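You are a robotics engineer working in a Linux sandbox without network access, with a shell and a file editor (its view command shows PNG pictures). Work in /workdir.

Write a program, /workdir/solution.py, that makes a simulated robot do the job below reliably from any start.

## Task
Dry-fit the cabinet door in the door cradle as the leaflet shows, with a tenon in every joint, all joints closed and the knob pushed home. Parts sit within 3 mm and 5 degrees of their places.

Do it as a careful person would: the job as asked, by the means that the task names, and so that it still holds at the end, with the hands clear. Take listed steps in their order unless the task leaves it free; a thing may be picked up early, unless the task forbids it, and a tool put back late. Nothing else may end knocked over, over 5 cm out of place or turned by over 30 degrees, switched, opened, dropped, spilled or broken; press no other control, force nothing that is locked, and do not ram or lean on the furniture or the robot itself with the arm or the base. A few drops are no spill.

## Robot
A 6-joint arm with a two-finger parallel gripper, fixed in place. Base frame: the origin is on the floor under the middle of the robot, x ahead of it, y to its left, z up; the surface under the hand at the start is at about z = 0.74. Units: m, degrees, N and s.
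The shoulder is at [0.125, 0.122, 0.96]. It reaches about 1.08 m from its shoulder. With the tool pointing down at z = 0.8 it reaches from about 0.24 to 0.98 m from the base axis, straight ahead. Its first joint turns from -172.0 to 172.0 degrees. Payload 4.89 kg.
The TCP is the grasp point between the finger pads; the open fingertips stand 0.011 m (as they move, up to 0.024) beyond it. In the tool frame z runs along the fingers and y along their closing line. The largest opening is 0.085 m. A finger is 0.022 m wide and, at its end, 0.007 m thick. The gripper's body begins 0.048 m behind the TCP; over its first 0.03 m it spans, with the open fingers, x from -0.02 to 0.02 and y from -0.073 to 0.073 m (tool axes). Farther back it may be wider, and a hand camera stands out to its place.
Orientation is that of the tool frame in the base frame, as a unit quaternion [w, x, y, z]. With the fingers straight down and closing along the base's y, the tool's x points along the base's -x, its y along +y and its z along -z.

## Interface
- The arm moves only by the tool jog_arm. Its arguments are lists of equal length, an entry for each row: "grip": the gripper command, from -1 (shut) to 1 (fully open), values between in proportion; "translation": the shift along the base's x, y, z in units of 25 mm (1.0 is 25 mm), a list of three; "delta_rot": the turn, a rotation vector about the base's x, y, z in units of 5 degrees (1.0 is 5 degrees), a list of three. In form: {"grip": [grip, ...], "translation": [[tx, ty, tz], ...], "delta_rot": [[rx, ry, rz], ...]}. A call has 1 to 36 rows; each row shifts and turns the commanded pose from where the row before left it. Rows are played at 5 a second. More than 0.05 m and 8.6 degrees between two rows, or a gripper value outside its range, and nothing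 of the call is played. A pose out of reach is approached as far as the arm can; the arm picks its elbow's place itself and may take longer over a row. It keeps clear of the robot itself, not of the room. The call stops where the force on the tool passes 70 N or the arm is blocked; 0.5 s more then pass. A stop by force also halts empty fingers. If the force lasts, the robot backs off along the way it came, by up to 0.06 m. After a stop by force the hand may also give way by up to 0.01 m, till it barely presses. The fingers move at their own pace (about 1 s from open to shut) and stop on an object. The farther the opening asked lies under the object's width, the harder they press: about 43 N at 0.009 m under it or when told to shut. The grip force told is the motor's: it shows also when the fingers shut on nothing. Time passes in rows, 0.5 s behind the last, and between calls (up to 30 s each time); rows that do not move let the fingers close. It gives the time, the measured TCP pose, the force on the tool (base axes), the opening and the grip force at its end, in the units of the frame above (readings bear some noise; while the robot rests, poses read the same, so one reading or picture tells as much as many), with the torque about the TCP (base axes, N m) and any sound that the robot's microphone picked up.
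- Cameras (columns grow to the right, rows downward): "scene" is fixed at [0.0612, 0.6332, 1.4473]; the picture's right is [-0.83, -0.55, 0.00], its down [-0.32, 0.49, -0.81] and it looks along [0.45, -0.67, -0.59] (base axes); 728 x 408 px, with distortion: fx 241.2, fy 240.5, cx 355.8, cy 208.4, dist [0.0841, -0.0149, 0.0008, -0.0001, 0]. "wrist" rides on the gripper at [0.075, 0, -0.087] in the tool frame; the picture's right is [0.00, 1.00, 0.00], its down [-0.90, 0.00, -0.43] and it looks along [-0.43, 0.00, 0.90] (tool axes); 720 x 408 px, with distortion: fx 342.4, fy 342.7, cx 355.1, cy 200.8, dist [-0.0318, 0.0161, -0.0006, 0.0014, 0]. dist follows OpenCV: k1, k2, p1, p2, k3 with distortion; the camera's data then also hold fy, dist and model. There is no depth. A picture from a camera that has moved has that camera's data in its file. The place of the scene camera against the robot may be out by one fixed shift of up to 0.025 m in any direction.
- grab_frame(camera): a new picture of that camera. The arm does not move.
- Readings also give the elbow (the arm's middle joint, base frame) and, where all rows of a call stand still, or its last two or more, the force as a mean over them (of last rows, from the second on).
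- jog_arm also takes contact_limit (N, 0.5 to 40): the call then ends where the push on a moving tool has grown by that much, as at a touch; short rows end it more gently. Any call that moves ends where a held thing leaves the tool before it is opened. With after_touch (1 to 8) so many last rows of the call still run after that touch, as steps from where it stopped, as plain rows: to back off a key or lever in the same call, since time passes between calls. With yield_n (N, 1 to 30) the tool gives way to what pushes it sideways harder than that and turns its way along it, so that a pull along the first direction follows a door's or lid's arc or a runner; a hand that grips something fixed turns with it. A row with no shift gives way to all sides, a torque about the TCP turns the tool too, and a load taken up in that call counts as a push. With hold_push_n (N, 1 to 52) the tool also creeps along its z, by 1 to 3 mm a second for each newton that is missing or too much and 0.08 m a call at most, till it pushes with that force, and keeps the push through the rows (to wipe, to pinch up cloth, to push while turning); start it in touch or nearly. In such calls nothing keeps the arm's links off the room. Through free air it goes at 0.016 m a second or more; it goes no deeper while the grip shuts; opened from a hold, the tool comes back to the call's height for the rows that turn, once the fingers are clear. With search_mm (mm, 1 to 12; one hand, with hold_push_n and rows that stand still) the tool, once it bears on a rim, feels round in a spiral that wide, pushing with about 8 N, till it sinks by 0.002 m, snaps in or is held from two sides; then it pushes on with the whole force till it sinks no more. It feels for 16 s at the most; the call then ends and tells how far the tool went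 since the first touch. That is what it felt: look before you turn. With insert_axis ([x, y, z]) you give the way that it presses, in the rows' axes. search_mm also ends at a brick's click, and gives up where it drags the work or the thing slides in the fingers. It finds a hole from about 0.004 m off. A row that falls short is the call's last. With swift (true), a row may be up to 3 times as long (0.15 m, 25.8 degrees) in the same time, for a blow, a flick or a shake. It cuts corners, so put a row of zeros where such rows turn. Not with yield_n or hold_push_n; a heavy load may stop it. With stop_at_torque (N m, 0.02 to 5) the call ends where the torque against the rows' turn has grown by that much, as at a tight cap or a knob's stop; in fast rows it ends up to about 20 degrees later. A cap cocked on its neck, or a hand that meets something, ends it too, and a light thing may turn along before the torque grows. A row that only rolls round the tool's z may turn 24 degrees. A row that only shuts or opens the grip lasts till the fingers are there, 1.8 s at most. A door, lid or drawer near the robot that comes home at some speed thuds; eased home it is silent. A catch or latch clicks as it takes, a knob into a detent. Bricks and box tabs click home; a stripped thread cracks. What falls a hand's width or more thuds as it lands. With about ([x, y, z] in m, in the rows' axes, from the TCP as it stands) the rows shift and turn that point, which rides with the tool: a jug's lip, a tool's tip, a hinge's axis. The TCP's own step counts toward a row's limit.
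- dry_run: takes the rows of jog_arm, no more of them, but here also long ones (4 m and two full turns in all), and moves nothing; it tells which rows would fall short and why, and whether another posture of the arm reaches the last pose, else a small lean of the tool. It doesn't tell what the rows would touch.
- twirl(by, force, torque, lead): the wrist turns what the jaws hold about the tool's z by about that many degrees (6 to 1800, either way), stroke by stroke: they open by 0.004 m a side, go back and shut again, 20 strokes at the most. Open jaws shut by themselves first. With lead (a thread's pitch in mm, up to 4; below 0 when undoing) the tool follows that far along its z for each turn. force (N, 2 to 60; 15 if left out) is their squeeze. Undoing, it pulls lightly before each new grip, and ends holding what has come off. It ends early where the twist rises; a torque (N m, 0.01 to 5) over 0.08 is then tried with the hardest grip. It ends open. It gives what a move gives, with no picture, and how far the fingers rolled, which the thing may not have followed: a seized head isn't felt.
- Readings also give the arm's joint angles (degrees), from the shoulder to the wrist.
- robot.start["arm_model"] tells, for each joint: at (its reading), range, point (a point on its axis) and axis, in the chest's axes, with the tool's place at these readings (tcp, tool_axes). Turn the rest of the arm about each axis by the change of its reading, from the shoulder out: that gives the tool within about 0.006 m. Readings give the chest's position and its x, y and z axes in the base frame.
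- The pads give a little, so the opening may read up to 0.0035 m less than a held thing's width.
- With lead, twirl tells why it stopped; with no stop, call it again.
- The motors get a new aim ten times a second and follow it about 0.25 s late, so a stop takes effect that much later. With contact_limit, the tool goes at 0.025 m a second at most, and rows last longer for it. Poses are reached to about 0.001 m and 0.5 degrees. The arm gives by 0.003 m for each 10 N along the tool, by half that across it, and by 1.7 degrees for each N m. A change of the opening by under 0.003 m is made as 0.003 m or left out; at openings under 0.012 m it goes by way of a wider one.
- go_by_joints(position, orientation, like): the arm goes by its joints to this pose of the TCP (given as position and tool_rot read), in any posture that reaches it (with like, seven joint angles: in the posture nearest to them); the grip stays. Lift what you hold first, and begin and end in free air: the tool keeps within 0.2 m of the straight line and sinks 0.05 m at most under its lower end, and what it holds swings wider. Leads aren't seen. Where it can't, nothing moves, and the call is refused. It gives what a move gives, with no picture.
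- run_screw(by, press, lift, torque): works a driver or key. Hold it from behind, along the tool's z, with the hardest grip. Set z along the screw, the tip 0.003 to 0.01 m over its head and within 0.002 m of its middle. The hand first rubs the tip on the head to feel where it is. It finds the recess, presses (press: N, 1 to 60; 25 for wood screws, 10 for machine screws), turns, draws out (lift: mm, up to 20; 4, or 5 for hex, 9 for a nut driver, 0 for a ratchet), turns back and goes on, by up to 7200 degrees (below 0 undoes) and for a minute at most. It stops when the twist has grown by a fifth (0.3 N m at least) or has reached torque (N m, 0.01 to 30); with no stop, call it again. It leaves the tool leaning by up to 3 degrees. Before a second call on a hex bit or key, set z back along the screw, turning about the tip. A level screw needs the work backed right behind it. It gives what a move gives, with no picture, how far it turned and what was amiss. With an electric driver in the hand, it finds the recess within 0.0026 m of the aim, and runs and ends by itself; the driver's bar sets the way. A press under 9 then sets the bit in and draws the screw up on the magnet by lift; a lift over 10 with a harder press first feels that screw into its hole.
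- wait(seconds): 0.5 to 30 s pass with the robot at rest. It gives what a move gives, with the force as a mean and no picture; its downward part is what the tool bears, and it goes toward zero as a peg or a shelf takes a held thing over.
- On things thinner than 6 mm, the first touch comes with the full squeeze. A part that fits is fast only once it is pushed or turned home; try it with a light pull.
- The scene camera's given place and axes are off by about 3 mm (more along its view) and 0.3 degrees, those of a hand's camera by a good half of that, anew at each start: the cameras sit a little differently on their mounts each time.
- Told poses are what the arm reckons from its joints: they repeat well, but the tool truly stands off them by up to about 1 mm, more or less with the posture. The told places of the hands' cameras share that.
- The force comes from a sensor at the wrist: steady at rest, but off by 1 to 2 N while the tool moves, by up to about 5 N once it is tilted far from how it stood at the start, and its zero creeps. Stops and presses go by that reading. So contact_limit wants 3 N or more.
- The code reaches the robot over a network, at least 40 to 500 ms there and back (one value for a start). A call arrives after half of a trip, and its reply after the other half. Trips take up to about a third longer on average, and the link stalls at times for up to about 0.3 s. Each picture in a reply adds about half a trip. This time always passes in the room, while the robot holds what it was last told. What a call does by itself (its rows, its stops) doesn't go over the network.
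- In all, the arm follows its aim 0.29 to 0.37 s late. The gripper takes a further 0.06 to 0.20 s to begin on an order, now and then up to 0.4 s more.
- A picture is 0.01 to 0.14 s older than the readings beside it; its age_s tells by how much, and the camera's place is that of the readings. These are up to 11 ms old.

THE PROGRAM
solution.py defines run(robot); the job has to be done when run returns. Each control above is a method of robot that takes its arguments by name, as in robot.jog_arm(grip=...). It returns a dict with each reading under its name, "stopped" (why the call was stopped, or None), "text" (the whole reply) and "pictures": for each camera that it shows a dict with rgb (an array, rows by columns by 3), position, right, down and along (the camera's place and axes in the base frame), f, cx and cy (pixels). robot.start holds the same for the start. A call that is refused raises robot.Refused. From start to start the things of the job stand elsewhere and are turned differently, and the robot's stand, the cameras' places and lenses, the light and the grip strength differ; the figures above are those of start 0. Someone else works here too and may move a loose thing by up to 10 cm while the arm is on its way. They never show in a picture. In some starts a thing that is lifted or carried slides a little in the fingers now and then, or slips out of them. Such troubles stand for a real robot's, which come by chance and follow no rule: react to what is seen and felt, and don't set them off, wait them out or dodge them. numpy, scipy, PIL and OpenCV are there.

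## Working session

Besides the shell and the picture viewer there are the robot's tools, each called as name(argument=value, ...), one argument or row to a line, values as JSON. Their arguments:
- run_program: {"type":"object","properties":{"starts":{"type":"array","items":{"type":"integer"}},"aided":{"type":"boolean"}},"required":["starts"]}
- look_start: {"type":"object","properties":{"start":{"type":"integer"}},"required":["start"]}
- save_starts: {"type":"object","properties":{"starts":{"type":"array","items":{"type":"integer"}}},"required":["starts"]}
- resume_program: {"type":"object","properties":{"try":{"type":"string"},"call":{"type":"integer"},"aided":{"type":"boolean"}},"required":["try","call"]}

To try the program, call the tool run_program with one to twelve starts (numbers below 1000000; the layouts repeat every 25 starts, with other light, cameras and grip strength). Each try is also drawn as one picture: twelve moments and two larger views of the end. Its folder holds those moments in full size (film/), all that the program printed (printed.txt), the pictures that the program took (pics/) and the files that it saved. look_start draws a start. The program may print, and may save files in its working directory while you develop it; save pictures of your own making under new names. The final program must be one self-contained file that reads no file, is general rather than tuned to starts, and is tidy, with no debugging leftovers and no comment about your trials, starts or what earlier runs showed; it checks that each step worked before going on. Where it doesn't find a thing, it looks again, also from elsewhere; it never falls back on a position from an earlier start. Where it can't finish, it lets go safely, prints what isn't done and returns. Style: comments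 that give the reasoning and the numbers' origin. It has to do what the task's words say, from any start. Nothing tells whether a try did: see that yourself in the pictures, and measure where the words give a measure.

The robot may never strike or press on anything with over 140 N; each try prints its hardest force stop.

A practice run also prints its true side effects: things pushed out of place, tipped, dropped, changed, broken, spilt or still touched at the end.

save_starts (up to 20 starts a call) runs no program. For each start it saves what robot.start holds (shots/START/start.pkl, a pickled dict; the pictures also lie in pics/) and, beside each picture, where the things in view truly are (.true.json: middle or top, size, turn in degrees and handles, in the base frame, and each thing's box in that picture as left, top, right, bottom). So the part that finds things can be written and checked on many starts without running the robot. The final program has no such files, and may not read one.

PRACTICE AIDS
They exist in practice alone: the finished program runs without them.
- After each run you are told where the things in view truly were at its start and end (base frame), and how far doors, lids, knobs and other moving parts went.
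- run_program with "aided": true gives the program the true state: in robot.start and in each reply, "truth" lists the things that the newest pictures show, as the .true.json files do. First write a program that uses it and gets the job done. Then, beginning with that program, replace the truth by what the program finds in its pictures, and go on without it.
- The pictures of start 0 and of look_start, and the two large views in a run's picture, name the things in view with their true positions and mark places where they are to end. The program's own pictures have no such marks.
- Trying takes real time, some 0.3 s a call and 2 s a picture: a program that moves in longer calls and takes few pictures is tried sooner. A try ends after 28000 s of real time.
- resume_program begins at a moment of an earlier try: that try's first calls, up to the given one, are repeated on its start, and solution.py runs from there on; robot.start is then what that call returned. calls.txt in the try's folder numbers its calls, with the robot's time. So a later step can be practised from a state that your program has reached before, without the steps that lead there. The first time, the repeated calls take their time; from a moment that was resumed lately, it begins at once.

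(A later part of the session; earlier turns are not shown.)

```bash
cd /workdir && sed -n 1,420p src/g_job.py
```

```text
# ---------------------------------------------------------------------------------------------
# Taking stock of the bench
# ---------------------------------------------------------------------------------------------

BOTH_WAYS = [UPRIGHT, turn(z=180)]
# Things of like outline are searched for together; then each proves to be one of these.
STILES = [(BORED_STILE, way) for way in BOTH_WAYS] + [(PLAIN_STILE, UPRIGHT)]
RAILS = [(TWIN_RAIL, UPRIGHT)] + [(END_RAIL, way) for way in BOTH_WAYS]
STOCK = {CRADLE: 1, BLOCK: 1, STAND: 1, PLAIN_STILE: 1, BORED_STILE: 1, END_RAIL: 2, TWIN_RAIL: 1,
         TENON: 6, PANEL: 2, KNOB: 1}


def room_round(cradle):
    """The bench and its neighbours, the wall behind them, and the robot's own stand."""
    return np.array([bench_frame(cradle) @ box(-2 * END, 2 * END, FRONT, BACK + 10, -TABLE, 0),
                     bench_frame(cradle) @ box(-2 * END, 2 * END, BACK + 10, BACK + 100, 0, 900),
                     box(-250, 200, -200, 200, 0, 820)])


def overhead(spot, yaw=0.0):
    """An attitude of the tool for looking down on a spot; far out it leans so as to reach."""
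    lean = np.interp(norm(spot[:2]), (750, 1000), (10, -12))
    return turn(z=np.degrees(np.arctan2(spot[1], spot[0]))) @ turn(y=lean) @ turn(z=yaw) @ DOWN


class Bench:
    """Finds the things, and keeps the pictures in which nothing has been moved yet."""

    def __init__(self, hand):
        self.hand = hand
        self.things = hand.things
        self.views = []
        self.cradle = None
        self.missing = []  # parts that are gone and not found again so far

    def survey(self, offset):
        """Twelve overlapping views of the bench, from above the leaflet's top (265 mm)."""
        self.hand.open_to(WIDEST)
        views = []
        for row, (x, tilt) in enumerate(((520, 20), (670, 12), (820, 0))):
            for y in (-450, -210, 30, 270)[::1 - row % 2 * 2]:
                self.hand.travel(within_reach(shift(*offset) @ shift(x, y, TABLE + 350) @ turn(y=tilt) @ DOWN))
                views.append(self.hand.look())
        return views

    def look_closer(self, thing, aside):
        """Two views of a thing from either side, with the hand over all loose parts."""
        spot, yaw = thing.place * (1, 1, 0) + Z * corners(thing.boxes)[:, 2].max(), 0
        if thing.shape is BORED_STILE:  # its two long faces must show, to tell which has the bore
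            yaw = (heading(thing.pose) - heading(overhead(spot)) + 90) % 180 - 90
        views = self.hand.look_at([spot], overhead(spot, yaw), OVER_LOOSE_PARTS + 125 - spot[2], (-aside, aside))
        self.views += views
        return views

    def find(self, survey, variants, number=1, floors=(TABLE,)):
        """Find things of like outline; `variants` lists the (shape, turn) that they may prove to be."""
        shape = variants[0][0]
        spread = on_level(2, 1 if shape.half.max() > 100 else 4)
        ranked = []
        for floor in floors:
            for score, pose in survey.candidates(shape, resting(shape, UPRIGHT, floor), 6 + 2 * number):
                thing = Thing(shape, pose)
                if self.has_room(thing, floor):
                    fit(thing, survey.views, self.things, spread)
                    ranked.append((score + weakest_agreement(thing, survey.views, self.things), floor, thing))
        for _, floor, thing in sorted(ranked, key=lambda entry: -entry[0])[:number + 4]:
            if number == 0 or not self.has_room(thing, floor):
                continue
            close = self.look_closer(thing, 130 if shape is BORED_STILE else 55)
            views = survey.views + close
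            fit(thing, views, self.things, spread)
            rivals = sorted((Thing(shape, thing.pose @ turned) for shape, turned in variants),
                            key=lambda variant: -evidence(variant, views, self.things))
            thing = rivals[0]
            fit(thing, views, self.things, spread, search=False)
            note("find", thing.shape.name, thing.place, weakest_agreement(thing, views, self.things), agreement(thing, close, self.things), np.array([evidence(r, views, self.things) for r in rivals]))
            if weakest_agreement(thing, views, self.things) > SEEN:
                self.things.append(thing)
                number -= 1

    def has_room(self, thing, floor):
        """Whether a thing could be there: clear of what is known, and with something under it."""
        known = boxes_of(self.things)
        if floor > TABLE and clearance(shift(z=-3) @ thing.boxes, known) > 0:
            return False
        return clearance(grown(thing.boxes, -3), known) > 0

    def calibrate(self):
        targets = [thing for thing in self.things if thing.shape not in (LEAFLET, TENON, PANEL, KNOB)]
        calibrate(targets, self.views, self.things)
        note("mount", (inv(CAMERA) @ self.hand.arm.lens.mount)[:3, 3], rotation_between(UPRIGHT, inv(CAMERA) @ self.hand.arm.lens.mount))

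    def find_cradle(self, survey):
        """Find the cradle.  Views of it with the hand turned either way show the camera's mount."""
        for _, pose in survey.candidates(CRADLE, shift(z=TABLE), 3):
            cradle = Thing(CRADLE, pose)
            for yaw, x in ((90, 135), (90, -135), (-90, -135), (-90, 135)):
                attitude = turn(z=yaw) @ turn(y=5) @ DOWN
                self.views += self.hand.look_at([apply(pose, (x, 0, 20))], attitude, 280, asides=(0,))
            self.hand.arm.lens.mount = CAMERA
            fit(cradle, self.views, self.things, on_level(2, 0.5))
            calibrate([cradle], self.views, self.things)
            note("cradle", cradle.place, weakest_agreement(cradle, self.views, self.things))
            if weakest_agreement(cradle, self.views, self.things) > SEEN:
                self.cradle = cradle
                self.things.append(cradle)
                return True
        return False

    def face_cradle(self):
        """Turn the cradle's model so that its -y is the side on which KNOB SIDE is printed."""
        x, y = np.meshgrid(np.arange(-36, 37, 1.0), np.arange(35, 42, 1.0))
        ink = []
        for side in (-1, 1):
            points = apply(self.cradle.pose, np.c_[x.ravel(), side * y.ravel(), 0.5 + CRADLE_FLOOR + 0 * x.ravel()])
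            contrasts = [0.0]
            for view in self.views:
                seen = view.sees(points, grown(boxes_of(self.things, [self.cradle]), 4))
                if seen.mean() > 0.4:
                    red = view.sample(view.project(points[seen])[None])[0, :, 0]
                    contrasts.append(abs(np.diff(red)).mean() / red.mean())
            ink.append(np.percentile(contrasts, 75))
        note("ink", np.array(ink) * 100)
        if ink[1] > ink[0]:
            self.cradle.pose = self.cradle.pose @ turn(z=180)

    def face_bore(self, stile):
        """Turn the bored stile's model so that its bore is on the side where one shows."""
        poses, views = [stile.pose @ way for way in BOTH_WAYS], []
        for aside in (130, 200, 90, 260):
            views += self.look_closer(stile, aside)
            contrasts = [bore_contrast(pose, views, self.things) for pose in poses]
            note("bore", contrasts)
            # A hidden side counts as lying between a blank one and a bored one.
            contrasts = [BORE_SEEN if contrast is None else contrast for contrast in contrasts]
            if max(contrasts) > 3 * min(contrasts):
                break
        stile.pose = poses[np.argmax(contrasts)]

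    def holder_places(self, shape, without=()):
        """The poses of a shape in the vacant sockets or slots that are made for it."""
        poses = [thing.pose @ shift(*place) for thing in self.things for place in HOLDERS.get((shape, thing.shape), ())]
        parts = boxes_of((thing for thing in self.things if thing.shape not in (BLOCK, STAND)), without)
        return [pose for pose in poses if clearance(pose @ shape.boxes, parts) > 0]

    def fill_holder(self, shape):
        parts = [Thing(shape, pose) for pose in self.holder_places(shape)]
        self.things += parts
        for part in parts:
            if fit(part, self.views, self.things, on_level(0.7, 0.7)) < SEEN - 0.1:
                self.things.remove(part)

    def take_stock(self, offset):
        self.views = self.survey(offset)
        survey = Survey(list(self.views))
        self.things[:] = [survey.leaflet()]
        if not self.find_cradle(survey):
            return
        self.hand.room = room_round(self.cradle)
        survey = Survey(list(self.views))
        self.find(survey, [(BLOCK, way) for way in BOTH_WAYS])
        self.find(survey, [(STAND, UPRIGHT)])
        self.calibrate()
        self.fill_holder(TENON)
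        self.fill_holder(PANEL)
        self.find(survey, STILES, 2)
        self.find(survey, RAILS, 3)
        self.find(survey, [(KNOB, UPRIGHT)], floors=(TABLE, TABLE + CRADLE_FLOOR))
        self.calibrate()
        self.face_cradle()

    def find_everything(self):
        """Take stock; if anything is lacking, do it anew from other viewpoints."""
        for offset in ((0, 0, 0), (60, 110, 0), (-50, -110, 0)):
            self.take_stock(offset)
            shapes = [thing.shape for thing in self.things]
            lacking = [shape.name for shape, number in STOCK.items() if shapes.count(shape) < number]
            note("stock", lacking)
            if not lacking:
                self.views = []
                return
        raise Failed(f"not found: {', '.join(lacking)}")

    def look_around(self, spot, height):
        """Views of a spot from above and from four sides."""
        views = []
        for yaw, asides in ((0, (-0.45, 0, 0.45)), (-80 * np.sign(spot[1] + 100), (-0.45, 0.45))):
            views += self.hand.look_at([spot], overhead(spot, yaw), height, height * np.array(asides), inset=24)
        return views

    def recover(self, part, guesses=()):
        """Find a part that has fallen or been moved, and whatever else has moved near it.  The
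        larger things come first, so that their edges are explained when the smaller are sought."""
        hand = self.hand
        self.things[:] = [thing for thing in self.things if thing is not part]
        self.missing = [thing for thing in self.missing if thing is not part]
        hand.open_to(WIDEST)
        views = self.look_around(np.r_[part.place[:2], TABLE], 350)
        strays = [part] + [thing for thing in self.things if hand.is_gone(thing, views)]
        self.things[:] = [thing for thing in self.things if thing not in strays]
        for stray in sorted(strays, key=lambda thing: -thing.shape.half.max()):
            if stray is part:
                if not (self.find_among(part, guesses, views) or self.track_down(part, views, everywhere=True)):
                    raise Failed(f"the {part.shape.name} is lost")
                self.things.append(part)
            elif not hand.is_gone(stray, views) or self.track_down(stray, views, everywhere=False):
                self.things.append(stray)
            else:  # it may lie under something; it is sought again when it is needed
                self.missing.append(stray)

    def find_among(self, part, poses, views):
        """Tell whether the views show a part at about one of these poses; if so, it gets that pose."""
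        ranked = []
        for pose in poses:
            trial = Thing(part.shape, pose)
            fit(trial, views, self.things, resting_spread(trial, 1.5) + freedom(UPRIGHT, (0, 0, 0.7), (0, 0, 0)))
            ranked.append((weakest_agreement(trial, views, self.things), trial.pose))
        score, pose = max(ranked, key=lambda entry: entry[0], default=(0, None))
        note("holder", np.array([s for s, _ in ranked]), pose is not None and pose[:3, 3])
        if score > SEEN + 0.1:
            part.pose = pose
        return score > SEEN + 0.1

    def track_down(self, part, views, everywhere):
        """Seek a thing in its holder, near its last place and then, if need be, all over the bench."""
        spot, views, decoys = np.r_[part.place[:2], TABLE], list(views), []
        if self.find_among(part, self.holder_places(part.shape), views):
            return True
        for scatter, offset in ((80, None), (130, (0, 0, 0)), (130, None), (300, (60, 110, 0)), (300, None)):
            if offset:
                if not everywhere:
                    break
                views += self.survey(offset)
            if (guess := self.hunt(part.shape, views, decoys, spot, scatter)) is None:
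                continue
            part.pose = guess
            note("guess", part.place, part.pose[2, :3])
            self.things.append(part)
            top, size = corners(part.boxes)[:, 2].max(), part.shape.half.max()
            close = self.look_around(part.place, top - part.place[2] + 150 + size / 2)
            self.things.remove(part)
            views += close[::2]
            if (guess := self.hunt(part.shape, close, [], part.place, 8 + size / 8)) is not None:
                part.pose = make_out(part.shape, guess, close, self.things, Relief(self.things))
                note("found", part.shape.name, part.place, part.pose[2, :3], weakest_agreement(part, close, self.things))
                if likelihood(part, close, self.things) > SEEN:
                    part.strayed = True
                    return True
            decoys.append(Thing(part.shape, part.pose))
        part.pose = shift(*spot)
        return False

    def hunt(self, shape, views, decoys, spot, scatter):
        traces = [Traces(view, self.things + decoys, self.cradle) for view in views]
        return hunt(shape, traces, Relief(self.things), spot, scatter) if traces else None


# ---------------------------------------------------------------------------------------------
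# The job
# ---------------------------------------------------------------------------------------------

class Seat:
    """A part's place in the door, in the cradle's frame.

    The part goes in along `way`, by `depth` from first touch to home.  `guides` lists the
    (seat, point) where it first meets other parts; None stands for the cradle.
    """

    def __init__(self, name, shape, pose, depth, guides, way=-Z):
        self.name, self.shape, self.pose, self.depth, self.way = name, shape, pose, depth, way
        tip = apply(shift(*-depth * way) @ pose, (0, 0, -shape.half[2]))
        self.guides = [(guide, np.array([x, *tip[1:]])) for guide, x in guides]
        self.part = None


def door_seats():
    """The seats in the order of the leaflet."""
    stile_top = CRADLE_FLOOR + 45
    rail_top = stile_top + 110
    proud = 40 - MORTISE_DEPTH  # how far a tenon stands out
    sides = ("first", "middle", "last")
    bottom = Seat("plain stile", PLAIN_STILE, shift(z=stile_top - 22.5), 22, [(None, -135), (None, 135)])
    lower = [Seat(f"{side} lower tenon", TENON, shift(x, 0, stile_top + proud - 20), MORTISE_DEPTH,
                  [(bottom, x - 7), (bottom, x + 7)]) for side, x in zip(sides, MORTISES)]
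    rails = [Seat(f"{side} rail", END_RAIL if x else TWIN_RAIL,
                  shift(x, 0, stile_top + 55) @ turn(z=180 * (x > 0)), proud, [(tenon, x)])
             for side, x, tenon in zip(sides, MORTISES, lower)]
    panels = [Seat(f"{side} panel", PANEL, shift(x, 0, stile_top - GROOVE_DEPTH + 62),
                   110 + GROOVE_DEPTH, [(a, x - 45), (b, x + 45)])
              for side, x, a, b in zip(sides[::2], (-63.5, 63.5), rails, rails[1:])]
    upper = [Seat(f"{side} upper tenon", TENON, shift(x, 0, rail_top + proud - 20), MORTISE_DEPTH,
                  [(rail, x - 7), (rail, x + 7)]) for side, x, rail in zip(sides, MORTISES, rails)]
    top = Seat("bored stile", BORED_STILE, shift(z=rail_top + 22.5), proud, list(zip(upper, MORTISES)))
    knob = Seat("knob", KNOB, top.pose @ shift(0, -10 - 6.2, BORE_HEIGHT) @ turn(x=90), 13.8, [(top, 0)], Y)
    return [bottom, *lower, *rails, *panels, *upper, top, knob]


YAWS = sorted(range(-150, 181, 30), key=abs)  # of the hand, the easiest first


class Missed(Failed):
    """The held part did not go in; it is clear of the door again."""


class Job:
    def __init__(self, robot):
        self.hand = Hand(robot)
        self.arm = self.hand.arm
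        self.things = self.hand.things
        self.bench = Bench(self.hand)
        self.seats = door_seats()
        self.symmetry = None    # which way round the held part is to go in
        self.knob_home = False  # whether the fingers have measured it so
        self.last_remedy = None  # (part, method) with which a stray part was last shifted

    @property
    def cradle(self):
        return self.bench.cradle

    def loose(self, *shapes):
        return [thing for thing in self.things if thing.shape in shapes and not thing.fixed]

    def along(self, *vector):
        """A vector in the cradle's axes, in base axes."""
        return self.cradle.pose[:3, :3] @ vector

    def entry(self, seat):
        """The part's pose at first touch, following its guides as they were last seen."""
        drawn = np.array([point for _, point in seat.guides])
        seen = [apply(inv(self.cradle.pose) @ guide.part.pose @ inv(guide.pose), point) if guide else point
                for guide, point in seat.guides]
        off, xs = seen - drawn, drawn[:, 0] - seat.pose[0, 3]
        slope = np.polyfit(xs, off[:, 1], 1)[0] if len(xs) > 1 else 0.0
        off[:, 1] -= slope * xs
        middle = (off.max(0) + off.min(0)) / 2
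        return self.cradle.pose @ nudged(seat.pose, np.r_[middle - seat.depth * seat.way, 0, 0, np.degrees(slope)])

    def home(self, seat):
        return shift(*seat.depth * self.along(*seat.way)) @ self.entry(seat)

    def occupant(self, seat, short=0.0):
        """The part, if any, that was last seen in this seat or up to `short` mm short of home.
        Its model is turned the seat's way round.  The task allows 3 mm and 5 degrees."""
        home = self.home(seat)
        for part in self.loose(seat.shape):
            off = (part.place - home[:3, 3]) @ self.cradle.pose[:3, :3]
            off += seat.way * np.clip(-off @ seat.way, 0, short)
            for way in seat.shape.symmetries:
                twist = rotation_between(home, part.pose @ way)
                if abs(off).max() < 2.2 and norm(twist) < (20 if seat.shape is KNOB else 4):
                    part.pose = part.pose @ way
                    return part
        return None

    def tool_at_entry(self, seat):
        return self.entry(seat) @ self.symmetry @ inv(self.hand.in_tool)

    def leading_end(self, seat):
        """The two corners (tool frame) with which the held part goes in."""
        x, _, z = seat.shape.half * (seat.shape is not KNOB, 1, 1)
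        return apply(self.hand.in_tool @ inv(self.symmetry), [(-x, 0, -z), (x, 0, -z)])

    def parking_spots(self, part, others):
        """Four places on the open table, within easy reach and near the part, the best first."""
        ranked = []
        for u, v in itertools.product(range(70 - END, END - 60, 30), range(FRONT + 70, BACK - 60, 30)):
            x, y, _ = apply(bench_frame(self.cradle), (u, v, 0))
            column = box(x - 25, x + 25, y - 25, y + 25, TABLE, TABLE + 300)
            room = min(clearance(column[None], others, 110), END - 25 - abs(u), v - FRONT - 25)
            ranked.append((norm(part.place[:2] - (x, y)) / 8 + max(0, abs(np.hypot(x, y) - 630) - 120) / 2 - room, x, y))
        spots = []
        for _, *spot in sorted(ranked):
            if len(spots) < 4 and all(norm(np.subtract(spot, other)) > 120 for other in spots):
                spots.append(spot)
        return spots

    def resting_places(self, part, avoid):
        """Poses in which a part can be set down: for each group of attitudes, a list for each spot."""
        if part.shape is PANEL:
            return [[[pose @ way for pose in self.bench.holder_places(PANEL, [part]) for way in PANEL.symmetries]]]
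        # Behind the door there will be little room, and an upright part gains nothing in its own place.
        behind = bench_frame(self.cradle) @ box(-120, 120, 0, 250, 0, 10)
        others = np.concatenate([boxes_of(self.things, [] if part.pose[2, 2] > 0.99 else [part]), avoid, [behind]])
        spots = self.parking_spots(part, others)
        # The wrist cannot turn far enough for a knob whose peg points away from the robot.
        yaws = YAWS[:7] if part.shape is KNOB else YAWS

        def poses_at(spot, attitudes):
            poses = (shift(*spot) @ turn(z=yaw) @ resting(part.shape, attitude) for yaw in yaws for attitude in attitudes)
            return [pose for pose in poses if clearance(pose @ part.shape.boxes, others) > 20]

        return [[poses_at(spot, attitudes) for spot in spots] for attitudes in ATTITUDES[part.shape]]

    def moves(self, part, avoid):
        """Yields (grasp, goal, nearer) for ways to set a part down, the most useful first; `nearer`
        are the poses that are nearer to upright than that goal."""
        nearer = []
        for group in self.resting_places(part, avoid):
            for goals in group:
                while goals and (plan := self.hand.plan(part, goals, 40 * Z, for_fitting=False))[1]:
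                    _, grasp, goal = plan
                    yield grasp, goal, nearer
                    goals = [other for other in goals if abs(other - goal)[:, 2:].max() > 0.1]
            nearer = sum(group, nearer)

    def restage(self, part, avoid=NO_BOXES):
        """Set a part down in the open, upright or else, if possible, so that it can be turned on
        from there; tell whether it could be reached."""
        hand, chosen = self.hand, None
        for grasp, goal, nearer in itertools.islice(self.moves(part, avoid), 30):
            leads_on = not nearer or hand.plan(part, nearer, 40 * Z, for_fitting=False, start=goal)[1]
            if leads_on or not chosen:
                chosen = grasp, goal
            if leads_on:
                break
        if chosen:
            grasp, goal = chosen
            note("park", part.shape.name, 0.0, goal[:3, 3], goal[2, :3])
            hand.take(part, grasp)
            hand.put_down(goal)
```

```bash
cd /workdir && sed -n 420,830p src/g_job.py
```

```text
            hand.put_down(goal)
            if part.shape is KNOB:  # it may roll
                self.bench.recover(part)
        return bool(chosen)

    def way_out(self, part, tool, movable, gain):
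        """The shifts, one after the other, by which a lying part is dragged into the open or at least
        gains that much room; or None.  A panel that lies on the bench goes to its front edge, where
        it is to overhang.  The way leads through `movable` parts only if it must."""
        hand, others, bench = self.hand, boxes_of(self.things, [part]), bench_frame(self.cradle)
        walls = boxes_of(self.things, [part, *movable])
        walls = walls[[not part.rests_on(wall[None]) for wall in walls]]
        obstacles, soft = hand.obstacles([part, *movable]), boxes_of(movable)
        # It may sink to the bench on the way.
        column = np.concatenate([shift(z=z) @ part.boxes for z in (0, TABLE + part.shape.half.min() - part.place[2])])
        both = np.concatenate([column, tool @ hand_boxes(0)])
        start, first_room = apply(inv(bench), part.place), clearance(column, walls, 60)
        to_edge = part.shape is PANEL and part.place[2] < TABLE + 5
        queue, done = [(0, [(0, 0)])], set()
        while queue:
            cost, path = heapq.heappop(queue)
            x, y = path[-1]
            if (x, y) in done or abs(start[0] + x) > END - 85:
                continue
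            done.add((x, y))
            move = shift(*bench[:3, :2] @ (x, y))
            room = clearance(move @ column, walls, 60)
            gap = min(room - min(first_room - 1, 5), hand.gap([move @ tool], hand_boxes(0), obstacles) - 2)
            if gap < 0:
                continue
            # With its middle 18 mm inside the edge the panel is safe from falling.
            inside, out = start[1] + y - FRONT - 18, norm((move @ part.pose)[:2, 3])
            if (inside < 5 if to_edge else inside > 40) and 450 < out < 880 and clearance(move @ column, others, 60) > 45:
                return np.array([*path, (x, y - inside * to_edge)]) @ bench[:3, :2].T
            if room > first_room + gain and inside > 40:
                return np.array(path) @ bench[:3, :2].T
            crowding = clearance(move @ both, soft)
            toll = 1 + max(0, 20 - min(gap, crowding)) / 5 + 20 * (crowding < 2)
            for dx, dy in itertools.product((-10, 0, 10), repeat=2):
                if inside + dy > -5:
                    heapq.heappush(queue, (cost + toll * np.hypot(dx, dy), path + [(x + dx, y + dy)]))
        return None

    def drag_out(self, part):
        """Drag a lying part to where it can be taken, or some of the way, or first clear that way;
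        tell whether any of this worked."""
        sky = part.place + 500 * Z
        top = sky - Z * first_hit(sky, -Z[None], part.boxes)
        movable = [other for other in self.loose(*ATTITUDES) if other is not part and not part.rests_on(other.boxes)]
        # Leaning, the fingers bear on the rim of their ends, 11 mm off their axis.
        stances = (0, 0), (20, 11), (-20, -11), (0, 6), (0, -6), (35, 11), (-35, -11), (55, 11), (-55, -11)
        for gain, (lean, aside), yaw in itertools.product((np.inf, 25, 10), stances, YAWS):
            tool = shift(*top) @ turn(z=yaw) @ turn(y=lean) @ DOWN @ shift(aside, 0, -fingertip(0))
            if (path := self.way_out(part, tool, movable, gain)) is None:
                continue
            both = np.concatenate([part.boxes, tool @ hand_boxes(0)])
            swept = np.concatenate([shift(*offset) @ both for offset in path])
            in_way = [other for other in movable
                      if clearance(swept, other.boxes) < min(2, clearance(part.boxes, other.boxes) - 1)]
            if not in_way:
                note("drag", part.shape.name, gain, lean, aside, yaw, len(path), path[-1])
                self.hand.drag(tool, np.diff(path, axis=0))
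                part.pose = shift(*path[-1]) @ part.pose
                self.bench.recover(part)
                return True
            if any(self.restage(other, grown(swept, 30)) for other in in_way):
                return True
        return False

    def topple(self, part):
        """Pull a part that stands against something over by its top edge; tell whether there was a way."""
        hand, others, face = self.hand, boxes_of(self.things, [part]), part.pose[:3, 1]
        level = unit(np.cross(face, Z))
        uphill = np.cross(level, face)
        half, half_height = abs(np.array([level, uphill]) @ part.pose[:3, :3]) @ part.shape.half
        for sign, share, lean, way in itertools.product((1, -1), (0, 0.35, -0.35, 0.7, -0.7), (0, 10, 20), BOTH_WAYS):
            away = sign * np.cross(Z, level)
            sky = part.place + share * half * level + sign * (part.shape.half[1] - 0.1) * face + 500 * uphill
            brow = sky - uphill * first_hit(sky, -uphill[None], part.boxes)
            # It falls once its top is a third of its height beyond its foot.
            pull = 2 * half_height * (0.35 - min(0, uphill @ away)) * away
            # The fingertips, 22 mm wide, reach 4 mm in over the edge.
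            tool = shift(*brow - 4 * away) @ turn(*lean * np.cross(Z, away)) @ shift(*11 * away)
            tool[:3, :3] = tool[:3, :3] @ np.c_[away, np.cross(Z, away), Z]
            tool = tool @ way @ DOWN @ shift(z=-fingertip(0))
            fall = rod(brow + 3 * away, brow + 2 * half_height * away, level, half, 0.75 * half_height)
            tools = [shift(*offset) @ tool for offset in (25 * Z, 0 * Z, pull / 2, pull)]
            if clearance(fall[None], others) > 0 and hand.gap(tools, hand_boxes(0), hand.obstacles([part])) > 1:
                note("drag", "topple", part.shape.name, share, lean, pull)
                hand.drag(tool, [pull / 6] * 6)
                part.pose = shift(*half_height * away) @ part.pose
                self.bench.recover(part)
                return True
        return False

    def shove_out(self, part):
        """Push a leaning part sideways off what it leans on; tell whether there was a way."""
        face = part.pose[:3, 1 if abs(part.pose[2, 1]) > 0.1 else 0]
        hand, level = self.hand, unit(np.cross(face, Z))
        uphill = np.cross(level, face)
        half, half_slope = abs(np.array([level, uphill]) @ part.pose[:3, :3]) @ part.shape.half
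        length, others = min(2 * half, 90) + 40, boxes_of(self.things, [part])

        def room(way, boxes):
            return min(clearance(shift(*along * way) @ grown(part.boxes, -2.5), boxes) for along in np.linspace(20, length, 6))

        # It must not take along what is to stay where it is.
        ways = sorted((way for way in (level, -level) if room(way, boxes_of(self.loose(BLOCK, STAND))) > 0),
                      key=lambda way: -room(way, others))
        # Most of the friction is at its foot, so it turns least when pushed under its middle.
        for way, share, lean, yaw in itertools.product(ways, (-0.4, 0, 0.3), (0, 25), YAWS):
            tip = part.place - (half + 20) * way + share * half_slope * uphill - 4 * Z
            leaning = turn(*np.cross(20 * way + lean * unit(tip * (1, 1, 0)), Z))  # the fingertips lead
            tool = shift(*tip) @ leaning @ turn(z=yaw) @ DOWN @ shift(z=-fingertip(0))
            tools = [shift(*along * way) @ tool for along in np.linspace(0, length, 8)]
            if (hand.gap(tools, hand_boxes(0), hand.obstacles([part])) > 2
                    and clearance(tool @ hand_boxes(0), part.boxes) > 4):
                note("drag", "shove", part.shape.name, share, lean, yaw, length * way)
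                hand.shove(tool, length * way)
                part.pose = shift(*0.6 * length * way) @ part.pose
                self.bench.recover(part)
                return True
        return False

    def free(self, part):
        """Do one thing that makes a part easier to take, or gets it out of the way."""
        if self.restage(part):
            return
        tilt = np.degrees(np.arccos(min(1, abs(part.pose[2, :3]).max())))
        steep = abs(part.pose[2, 1]) < 0.6 and part.shape is not KNOB
        # One that sticks in a slot or socket would take its holder along.
        stuck = steep and clearance(grown(part.boxes, -2), boxes_of(self.loose(BLOCK, STAND))) < 0
        # On a slope the dragging fingertips may slide off, and over 25 degrees they will.
        remedies = [remedy for remedy, suits in ((self.topple, steep and (tilt > 4 or part.shape is PANEL)),
                                                 (self.shove_out, tilt > 4), (self.drag_out, tilt < 25))
                    if suits and part.strayed and not stuck]
        for remedy in sorted(remedies, key=lambda remedy: (part, remedy) == self.last_remedy):
            if remedy(part):
                self.last_remedy = part, remedy
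                return
        gaps = {other: clearance(other.boxes, part.boxes, 100) for other in self.loose(*ATTITUDES) if other is not part}
        if not any(self.restage(other, grown(part.boxes, 90)) for other in sorted(gaps, key=gaps.get) if gaps[other] < 100):
            raise Failed(f"the {part.shape.name} cannot be reached")

    def fetch(self, seat):
        """Take a part for this seat: one that has strayed, or else the easiest.  Where a part first
        had to be set down elsewhere, do only that; tell whether one is in the hand."""
        hand, home = self.hand, self.cradle.pose @ seat.pose
        goals = [home @ symmetry for symmetry in seat.shape.symmetries]
        if not self.loose(seat.shape):
            raise Lost(next(part for part in self.bench.missing if part.shape is seat.shape))
        if seat.shape is BORED_STILE:
            self.bench.face_bore(*self.loose(BORED_STILE))
        plans = []
        for part in self.loose(seat.shape):
            cost, grasp, goal = hand.plan(part, goals, -(seat.depth + 20) * self.along(*seat.way), for_fitting=True)
            plans.append((not part.strayed, cost + norm(part.place[:2]) / 500, part, grasp, goal))
        _, cost, part, grasp, goal = min(plans, key=lambda plan: plan[:2])
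        for other in self.loose(PANEL, *ATTITUDES):
            if other is not part and clearance(grown(home @ seat.shape.boxes, 6), other.boxes) < 0:
                self.free(other)
                return False
        note("plan", seat.name, cost, grasp and np.r_[np.degrees(np.arcsin(grasp.tool[2, 0])), grasp.back[2, 3], grasp.width, grasp.tool[0, 3]])
        if grasp is None:
            self.free(part)
            return False
        self.symmetry = inv(home) @ goal
        hand.open_to(WIDEST)
        self.sight(seat, self.entry(seat) @ self.symmetry @ grasp.tool)
        hand.take(part, grasp)
        return True

    def sight(self, seat, tool):
        """Measure a seat's guides with the arm nearly as it will stand to put the part in, so
        that the arm's own errors are the same both times."""
        hand = self.hand
        if seat.shape is KNOB:
            views = []
            for offset in ((0, -45, 20), (35, -25, 0), (-35, -25, 0), (0, -15, -12)):
                if Posture(shift(*self.along(*offset)) @ tool).possible:
                    hand.travel(shift(*self.along(*offset)) @ tool)
                    views.append(hand.look())
        else:
            mouth = apply(self.cradle.pose, [point for _, point in seat.guides])
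            views = hand.look_at(mouth if norm(mouth[0] - mouth[-1]) > 80 else [mouth.mean(0)], tool, 135)
        for guide in dict.fromkeys(guide.part if guide else self.cradle for guide, _ in seat.guides):
            spread = freedom(guide.pose, (0.6, 0.6, 0.4), (0.15, 0.15, 0.3 if guide.shape.half[0] > 100 else 0.8))
            if fit(guide, views, self.things, spread) < SEEN - 0.1:
                raise Failed(f"the {guide.shape.name} that is to take the {seat.name} does not show")
        note("bore at door", seat.shape is KNOB and bore_contrast(guide.pose, views, self.things))
        if seat.shape is KNOB and (bore_contrast(self.seats[-2].part.pose, views, self.things) or 1) < BORE_SEEN:
            raise Failed("no bore shows on the knob side")

    def dip_into_cradle(self, seat):
        """The slot is only 1 mm wider than the stile, too little to aim both ends at.  So one long
        edge is dipped in first and laid against the slot's wall, which squares the stile."""
        hand, edge = self.hand, shift(0, 10, -22.5)

        def tool(x, y, z, roll):
            rolled = shift(x, y, z) @ edge @ turn(x=-roll) @ inv(edge)
            return self.entry(seat) @ rolled @ self.symmetry @ inv(hand.in_tool)

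        for x in (0, 0.8, -0.8, 0, 1.6, -1.6):
            hand.travel(tool(0, -1.5, 30, 10))
            hand.check_hold()
            if not hand.lower(tool(x, -1.5, 4, 10)):
                continue
            hand.settle(tool(x, -1.5, 2.5, 10), self.leading_end(seat), 0.4)
            # Bearing on one end, the stile would turn in the fingers from about 4 N on.
            if not hand.feel_down((3.3, 1.4), 1.5):
                self.arm.follow([tool(x, *step) for step in ((0, -2.2, 10), (1.1, -2.2, 10), (1.1, -2.7, 6),
                                                             (1.1, -3.5, 3), (1.1, -5, 0), (0, -6, 0))],
                                contact_limit=14)
                return
            self.arm.move_by(12 * Z)
        raise Missed(f"the {seat.name} does not go into the cradle")

    def feel_into_joint(self, seat):
        """Feel the part into its guides; where it bears on a rim, lift it and aim a little aside.
        The chamfers of tenons and panels take up 1.6 mm."""
        hand = self.hand
        for x, y in ((0, 0), (0, 1), (0, -1), (1, 0), (-1, 0), (0, 0), (0, 2), (0, -2), (2, 0), (-2, 0)):
            # From lower down, the hole's rim would show right behind the part's own edge.
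            hand.travel(shift(z=40) @ self.tool_at_entry(seat))
            hand.check_hold()
            aim = shift(*self.along(x, y, 2.5)) @ self.tool_at_entry(seat)
            if not hand.lower(shift(z=1.5) @ aim):
                continue
            hand.settle(aim, self.leading_end(seat), 0.25)
            if not hand.feel_down((3.5, 1.5, 1.5, 1.5), 2.8 if seat.shape is BORED_STILE else 4.5):
                return
            self.arm.move_by(12 * Z)
        raise Missed(f"the {seat.name} does not go in")

    def press_home(self, seat):
        """Go down till the part stops.  If that is short of home, either it has slid down in the
        fingers, or it sticks and is eased to one side."""
        arm = self.arm

        def short():
            return arm.tool[2, 3] - self.tool_at_entry(seat)[2, 3] + seat.depth

        for x, y in ((0, 0.5), (0, -1), (0.6, 0.5), (-1.2, 0), (0.6, 1), (0, -2), (0, 1)):
            arm.move_by(-(short() + 8) * Z, pace=3.5, contact_limit=8)
            note("down", short(), arm.force, arm.reading["stopped"] is not None)
            if short() > 2.5:
                self.hand.check_hold()
            if short() < 2.5:
                return
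            arm.move_by(1.5 * Z)
            arm.move_by(self.along(x, y, 0))
        lack = short()
        arm.move_by((seat.depth - lack + 12) * Z, pace=6)
        raise Missed(f"the {seat.name} sticks {lack:.0f} mm short of home")

    def slide_knob_in(self, seat):
        """The loose door rocks back under 0.4 N, so the peg can't be pushed in.  It keeps the door
        rocked back by 3 mm and seeks the spot where the door's own weight slips the bore onto it:
        in a spiral while it is on the face, and away from the wall that it feels once it is in."""
        hand, arm, stile = self.hand, self.arm, self.seats[-2].part
        # The peg has 0.9 mm of play; these points are 0.75 mm apart and reach 3 mm out.
        radii = 0.75 * np.sqrt(np.arange(50) / np.pi)
        angles = 2 * np.pi * radii / 0.75
        spiral = np.c_[radii * np.cos(angles), 0 * radii, radii * np.sin(angles)]

        hand.travel(shift(*self.along(0, -12, 0)) @ self.tool_at_entry(seat))
        hand.check_hold()
        entry, upright = self.tool_at_entry(seat), stile.pose
        hand.settle(shift(*self.along(0, -2.5, 0)) @ entry, self.leading_end(seat), 0.25)
        arm.move_by(0 * Z, rest=4)
        free, step, face, deepest = arm.force, 5.5 * Y, np.inf, -np.inf
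        for _ in spiral[1:]:
            # The arm follows only steps of over 1 mm, so a smaller one is made by way of a step back.
            rows = [-2.4 * Y, step - step[1] * Y + 2.4 * Y] if step[1] < 2.4 else []
            rows += [step[1] * Y / 2] * 2 + [0 * Y] * 4
            arm.play([np.r_[self.along(*row), 0, 0, 0] for row in rows], contact_limit=8)
            wall = (arm.force - free) @ self.cradle.pose[:3, :3] * (1, 0, 1)
            rocking = Thing(stile.shape, upright @ shift(y=2))
            seen = fit(rocking, [hand.look()], self.loose(KNOB), freedom(upright, (0.5, 2.5, 0.3), (1, 0.1, 0.2)))
            rocked = (inv(upright) @ rocking.pose)[1, 3]
            x, y, z = (arm.tool - entry)[:3, 3] @ self.cradle.pose[:3, :3]
            at, depth = np.array([x, 0, z]), y - rocked
            note("peg", np.r_[x, y, z], "rocked", rocked, "depth", depth, wall, seen)
            if depth > 8 or seen < SEEN:
                break
            face = min(face, depth)
            if depth > deepest + 0.35:  # half of the peg's chamfer, and more than the reading's noise
                deepest, centre, turns = depth, at, 0
            # On the face, friction alone makes up to 0.9 N.  Arm and pads give by 0.25 mm for each N.
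            if norm(wall) > (0.5 if depth > min(face + 0.35, 2) else 1):
                centre, turns = at + 0.2 * unit(wall) + 0.25 * wall, 0
            elif rocked > 2:
                turns += 1
            step = centre + spiral[turns] - at + Y * (3.3 - rocked) * (abs(3.3 - rocked) > 1.2)
        if depth < 6.5:  # not deep enough to carry the knob's weight
            arm.move_by(self.along(0, -35, 0), pace=2)
            raise Missed("the knob does not go in")
        arm.move_by(self.along(0, -rocked, 0), pace=2.4)

    def pinch_knob(self, seat):
        """Push the knob home with one finger on its head and the other behind the stile."""
        hand, arm, stile = self.hand, self.arm, self.seats[-2].part
        width = 20 + 40 - seat.depth
        middle = stile.pose @ shift(0, 10 - width / 2, BORE_HEIGHT - 12 + fingertip(width))
        hand.open_to(width + 26)
        tool = min((middle @ way @ DOWN for way in BOTH_WAYS), key=lambda tool: abs(Posture(tool).roll))
        hand.travel(shift(z=45) @ tool)
        hand.settle(shift(z=35) @ tool, [(0, 0, 12)], 0.4)
        if arm.move_by(tool[:3, 3] - arm.tool[:3, 3], pace=4, contact_limit=5):
            arm.grip(width + 10)
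            arm.grip(width + 4)
            arm.grip(0)
        note("pinch", arm.opening, arm.force)
        closed = arm.opening
        arm.grip(width + 26)
        arm.move_by(45 * Z, pace=8)
        return closed < width + 1

    def check(self, seat, part):
        """Measure a part that should be in its seat."""
        part.pose = home = self.home(seat)
        views = self.hand.look_at_part(part, self.arm.tool, 135)
        slant = 0.2 if seat.shape.half[0] > 100 else 0.6
        seen = fit(part, views, self.things, freedom(home, (1, 1, 1), (0.5, slant, slant)))
        note("check", seen, (inv(home) @ part.pose)[:3, 3], rotation_between(UPRIGHT, inv(home) @ part.pose))
        if seen < SEEN - 0.1:
            raise Lost(part)

    def advance(self, seat):
        """Take the next step towards filling a seat."""
        hand = self.hand
        if hand.held:  # it did not go in; a new look at the seat and a new hold may do better
            hand.put_down(hand.source)
        elif seat.shape is KNOB and (knob := self.occupant(seat, short=9)):
            self.knob_home = self.pinch_knob(seat)
            self.check(seat, knob)
        elif self.fetch(seat):
            if seat.shape is KNOB:
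                self.slide_knob_in(seat)
                hand.let_go()
            else:
                (self.dip_into_cradle if seat.shape is PLAIN_STILE else self.feel_into_joint)(seat)
                self.press_home(seat)
                self.check(seat, hand.let_go())

    def recover(self, part, seat):
        """Find a part again.  One that was meant for this seat may have fallen into it, or part way."""
        shorts = np.arange(0, seat.depth, 3) if part.shape is seat.shape else ()
        self.bench.recover(part, [shift(*-short * self.along(*seat.way)) @ self.home(seat) for short in shorts])

    def fill(self, seat):
        misses = 0
        for _ in range(20):
            try:
                self.advance(seat)
            except Slipped:
                part = self.hand.drop_load()
                note("fell", part.shape.name, part.place)
                self.arm.move_by(40 * Z)
                self.recover(part, seat)
            except Lost as lost:
                note("lost", lost.part.shape.name, lost.part.place)
                self.recover(lost.part, seat)
            except Missed:
                note("failed", _tb.format_exc().split(':')[-1].strip())
                if (misses := misses + 1) == 4:
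                    raise
                continue
            seat.part = self.occupant(seat) if seat.shape is not KNOB or self.knob_home else None
            if seat.part:
                seat.part.fixed = True
                return
        raise Failed(f"the {seat.name} could not be put in")

    def withdraw(self):
        """Set down what is still held, and take the hand up and away from the door."""
        hand = self.hand
        with contextlib.suppress(Failed):
            if hand.held:
                hand.put_down(hand.source)
        with contextlib.suppress(Failed):
            if self.arm.holding:
                self.arm.move_by(-350 * Z, contact_limit=4)
                hand.let_go()
            hand.travel(shift(520, -100, TABLE + 350) @ DOWN)

    def run(self):
        try:
            self.bench.find_everything()
            for seat in self.seats:
                self.fill(seat)
            # The bored stile is at its height only while all the joints under it are closed.
            top = self.seats[-2]
            top.part.fixed = False
            self.check(top, top.part)
            top.part = self.occupant(top)
            if not top.part:
                raise Failed("the door has opened")
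            print("The door is fitted together and the knob is home.")
        except (Failed, self.arm.robot.Refused) as failure:
            print(f"Stopped: {failure}.  Not in place:", ", ".join(seat.name for seat in self.seats if not seat.part))
            note("failed", _tb.format_exc()[-700:])
        self.withdraw()


def run(robot):
    Job(robot).run()
```

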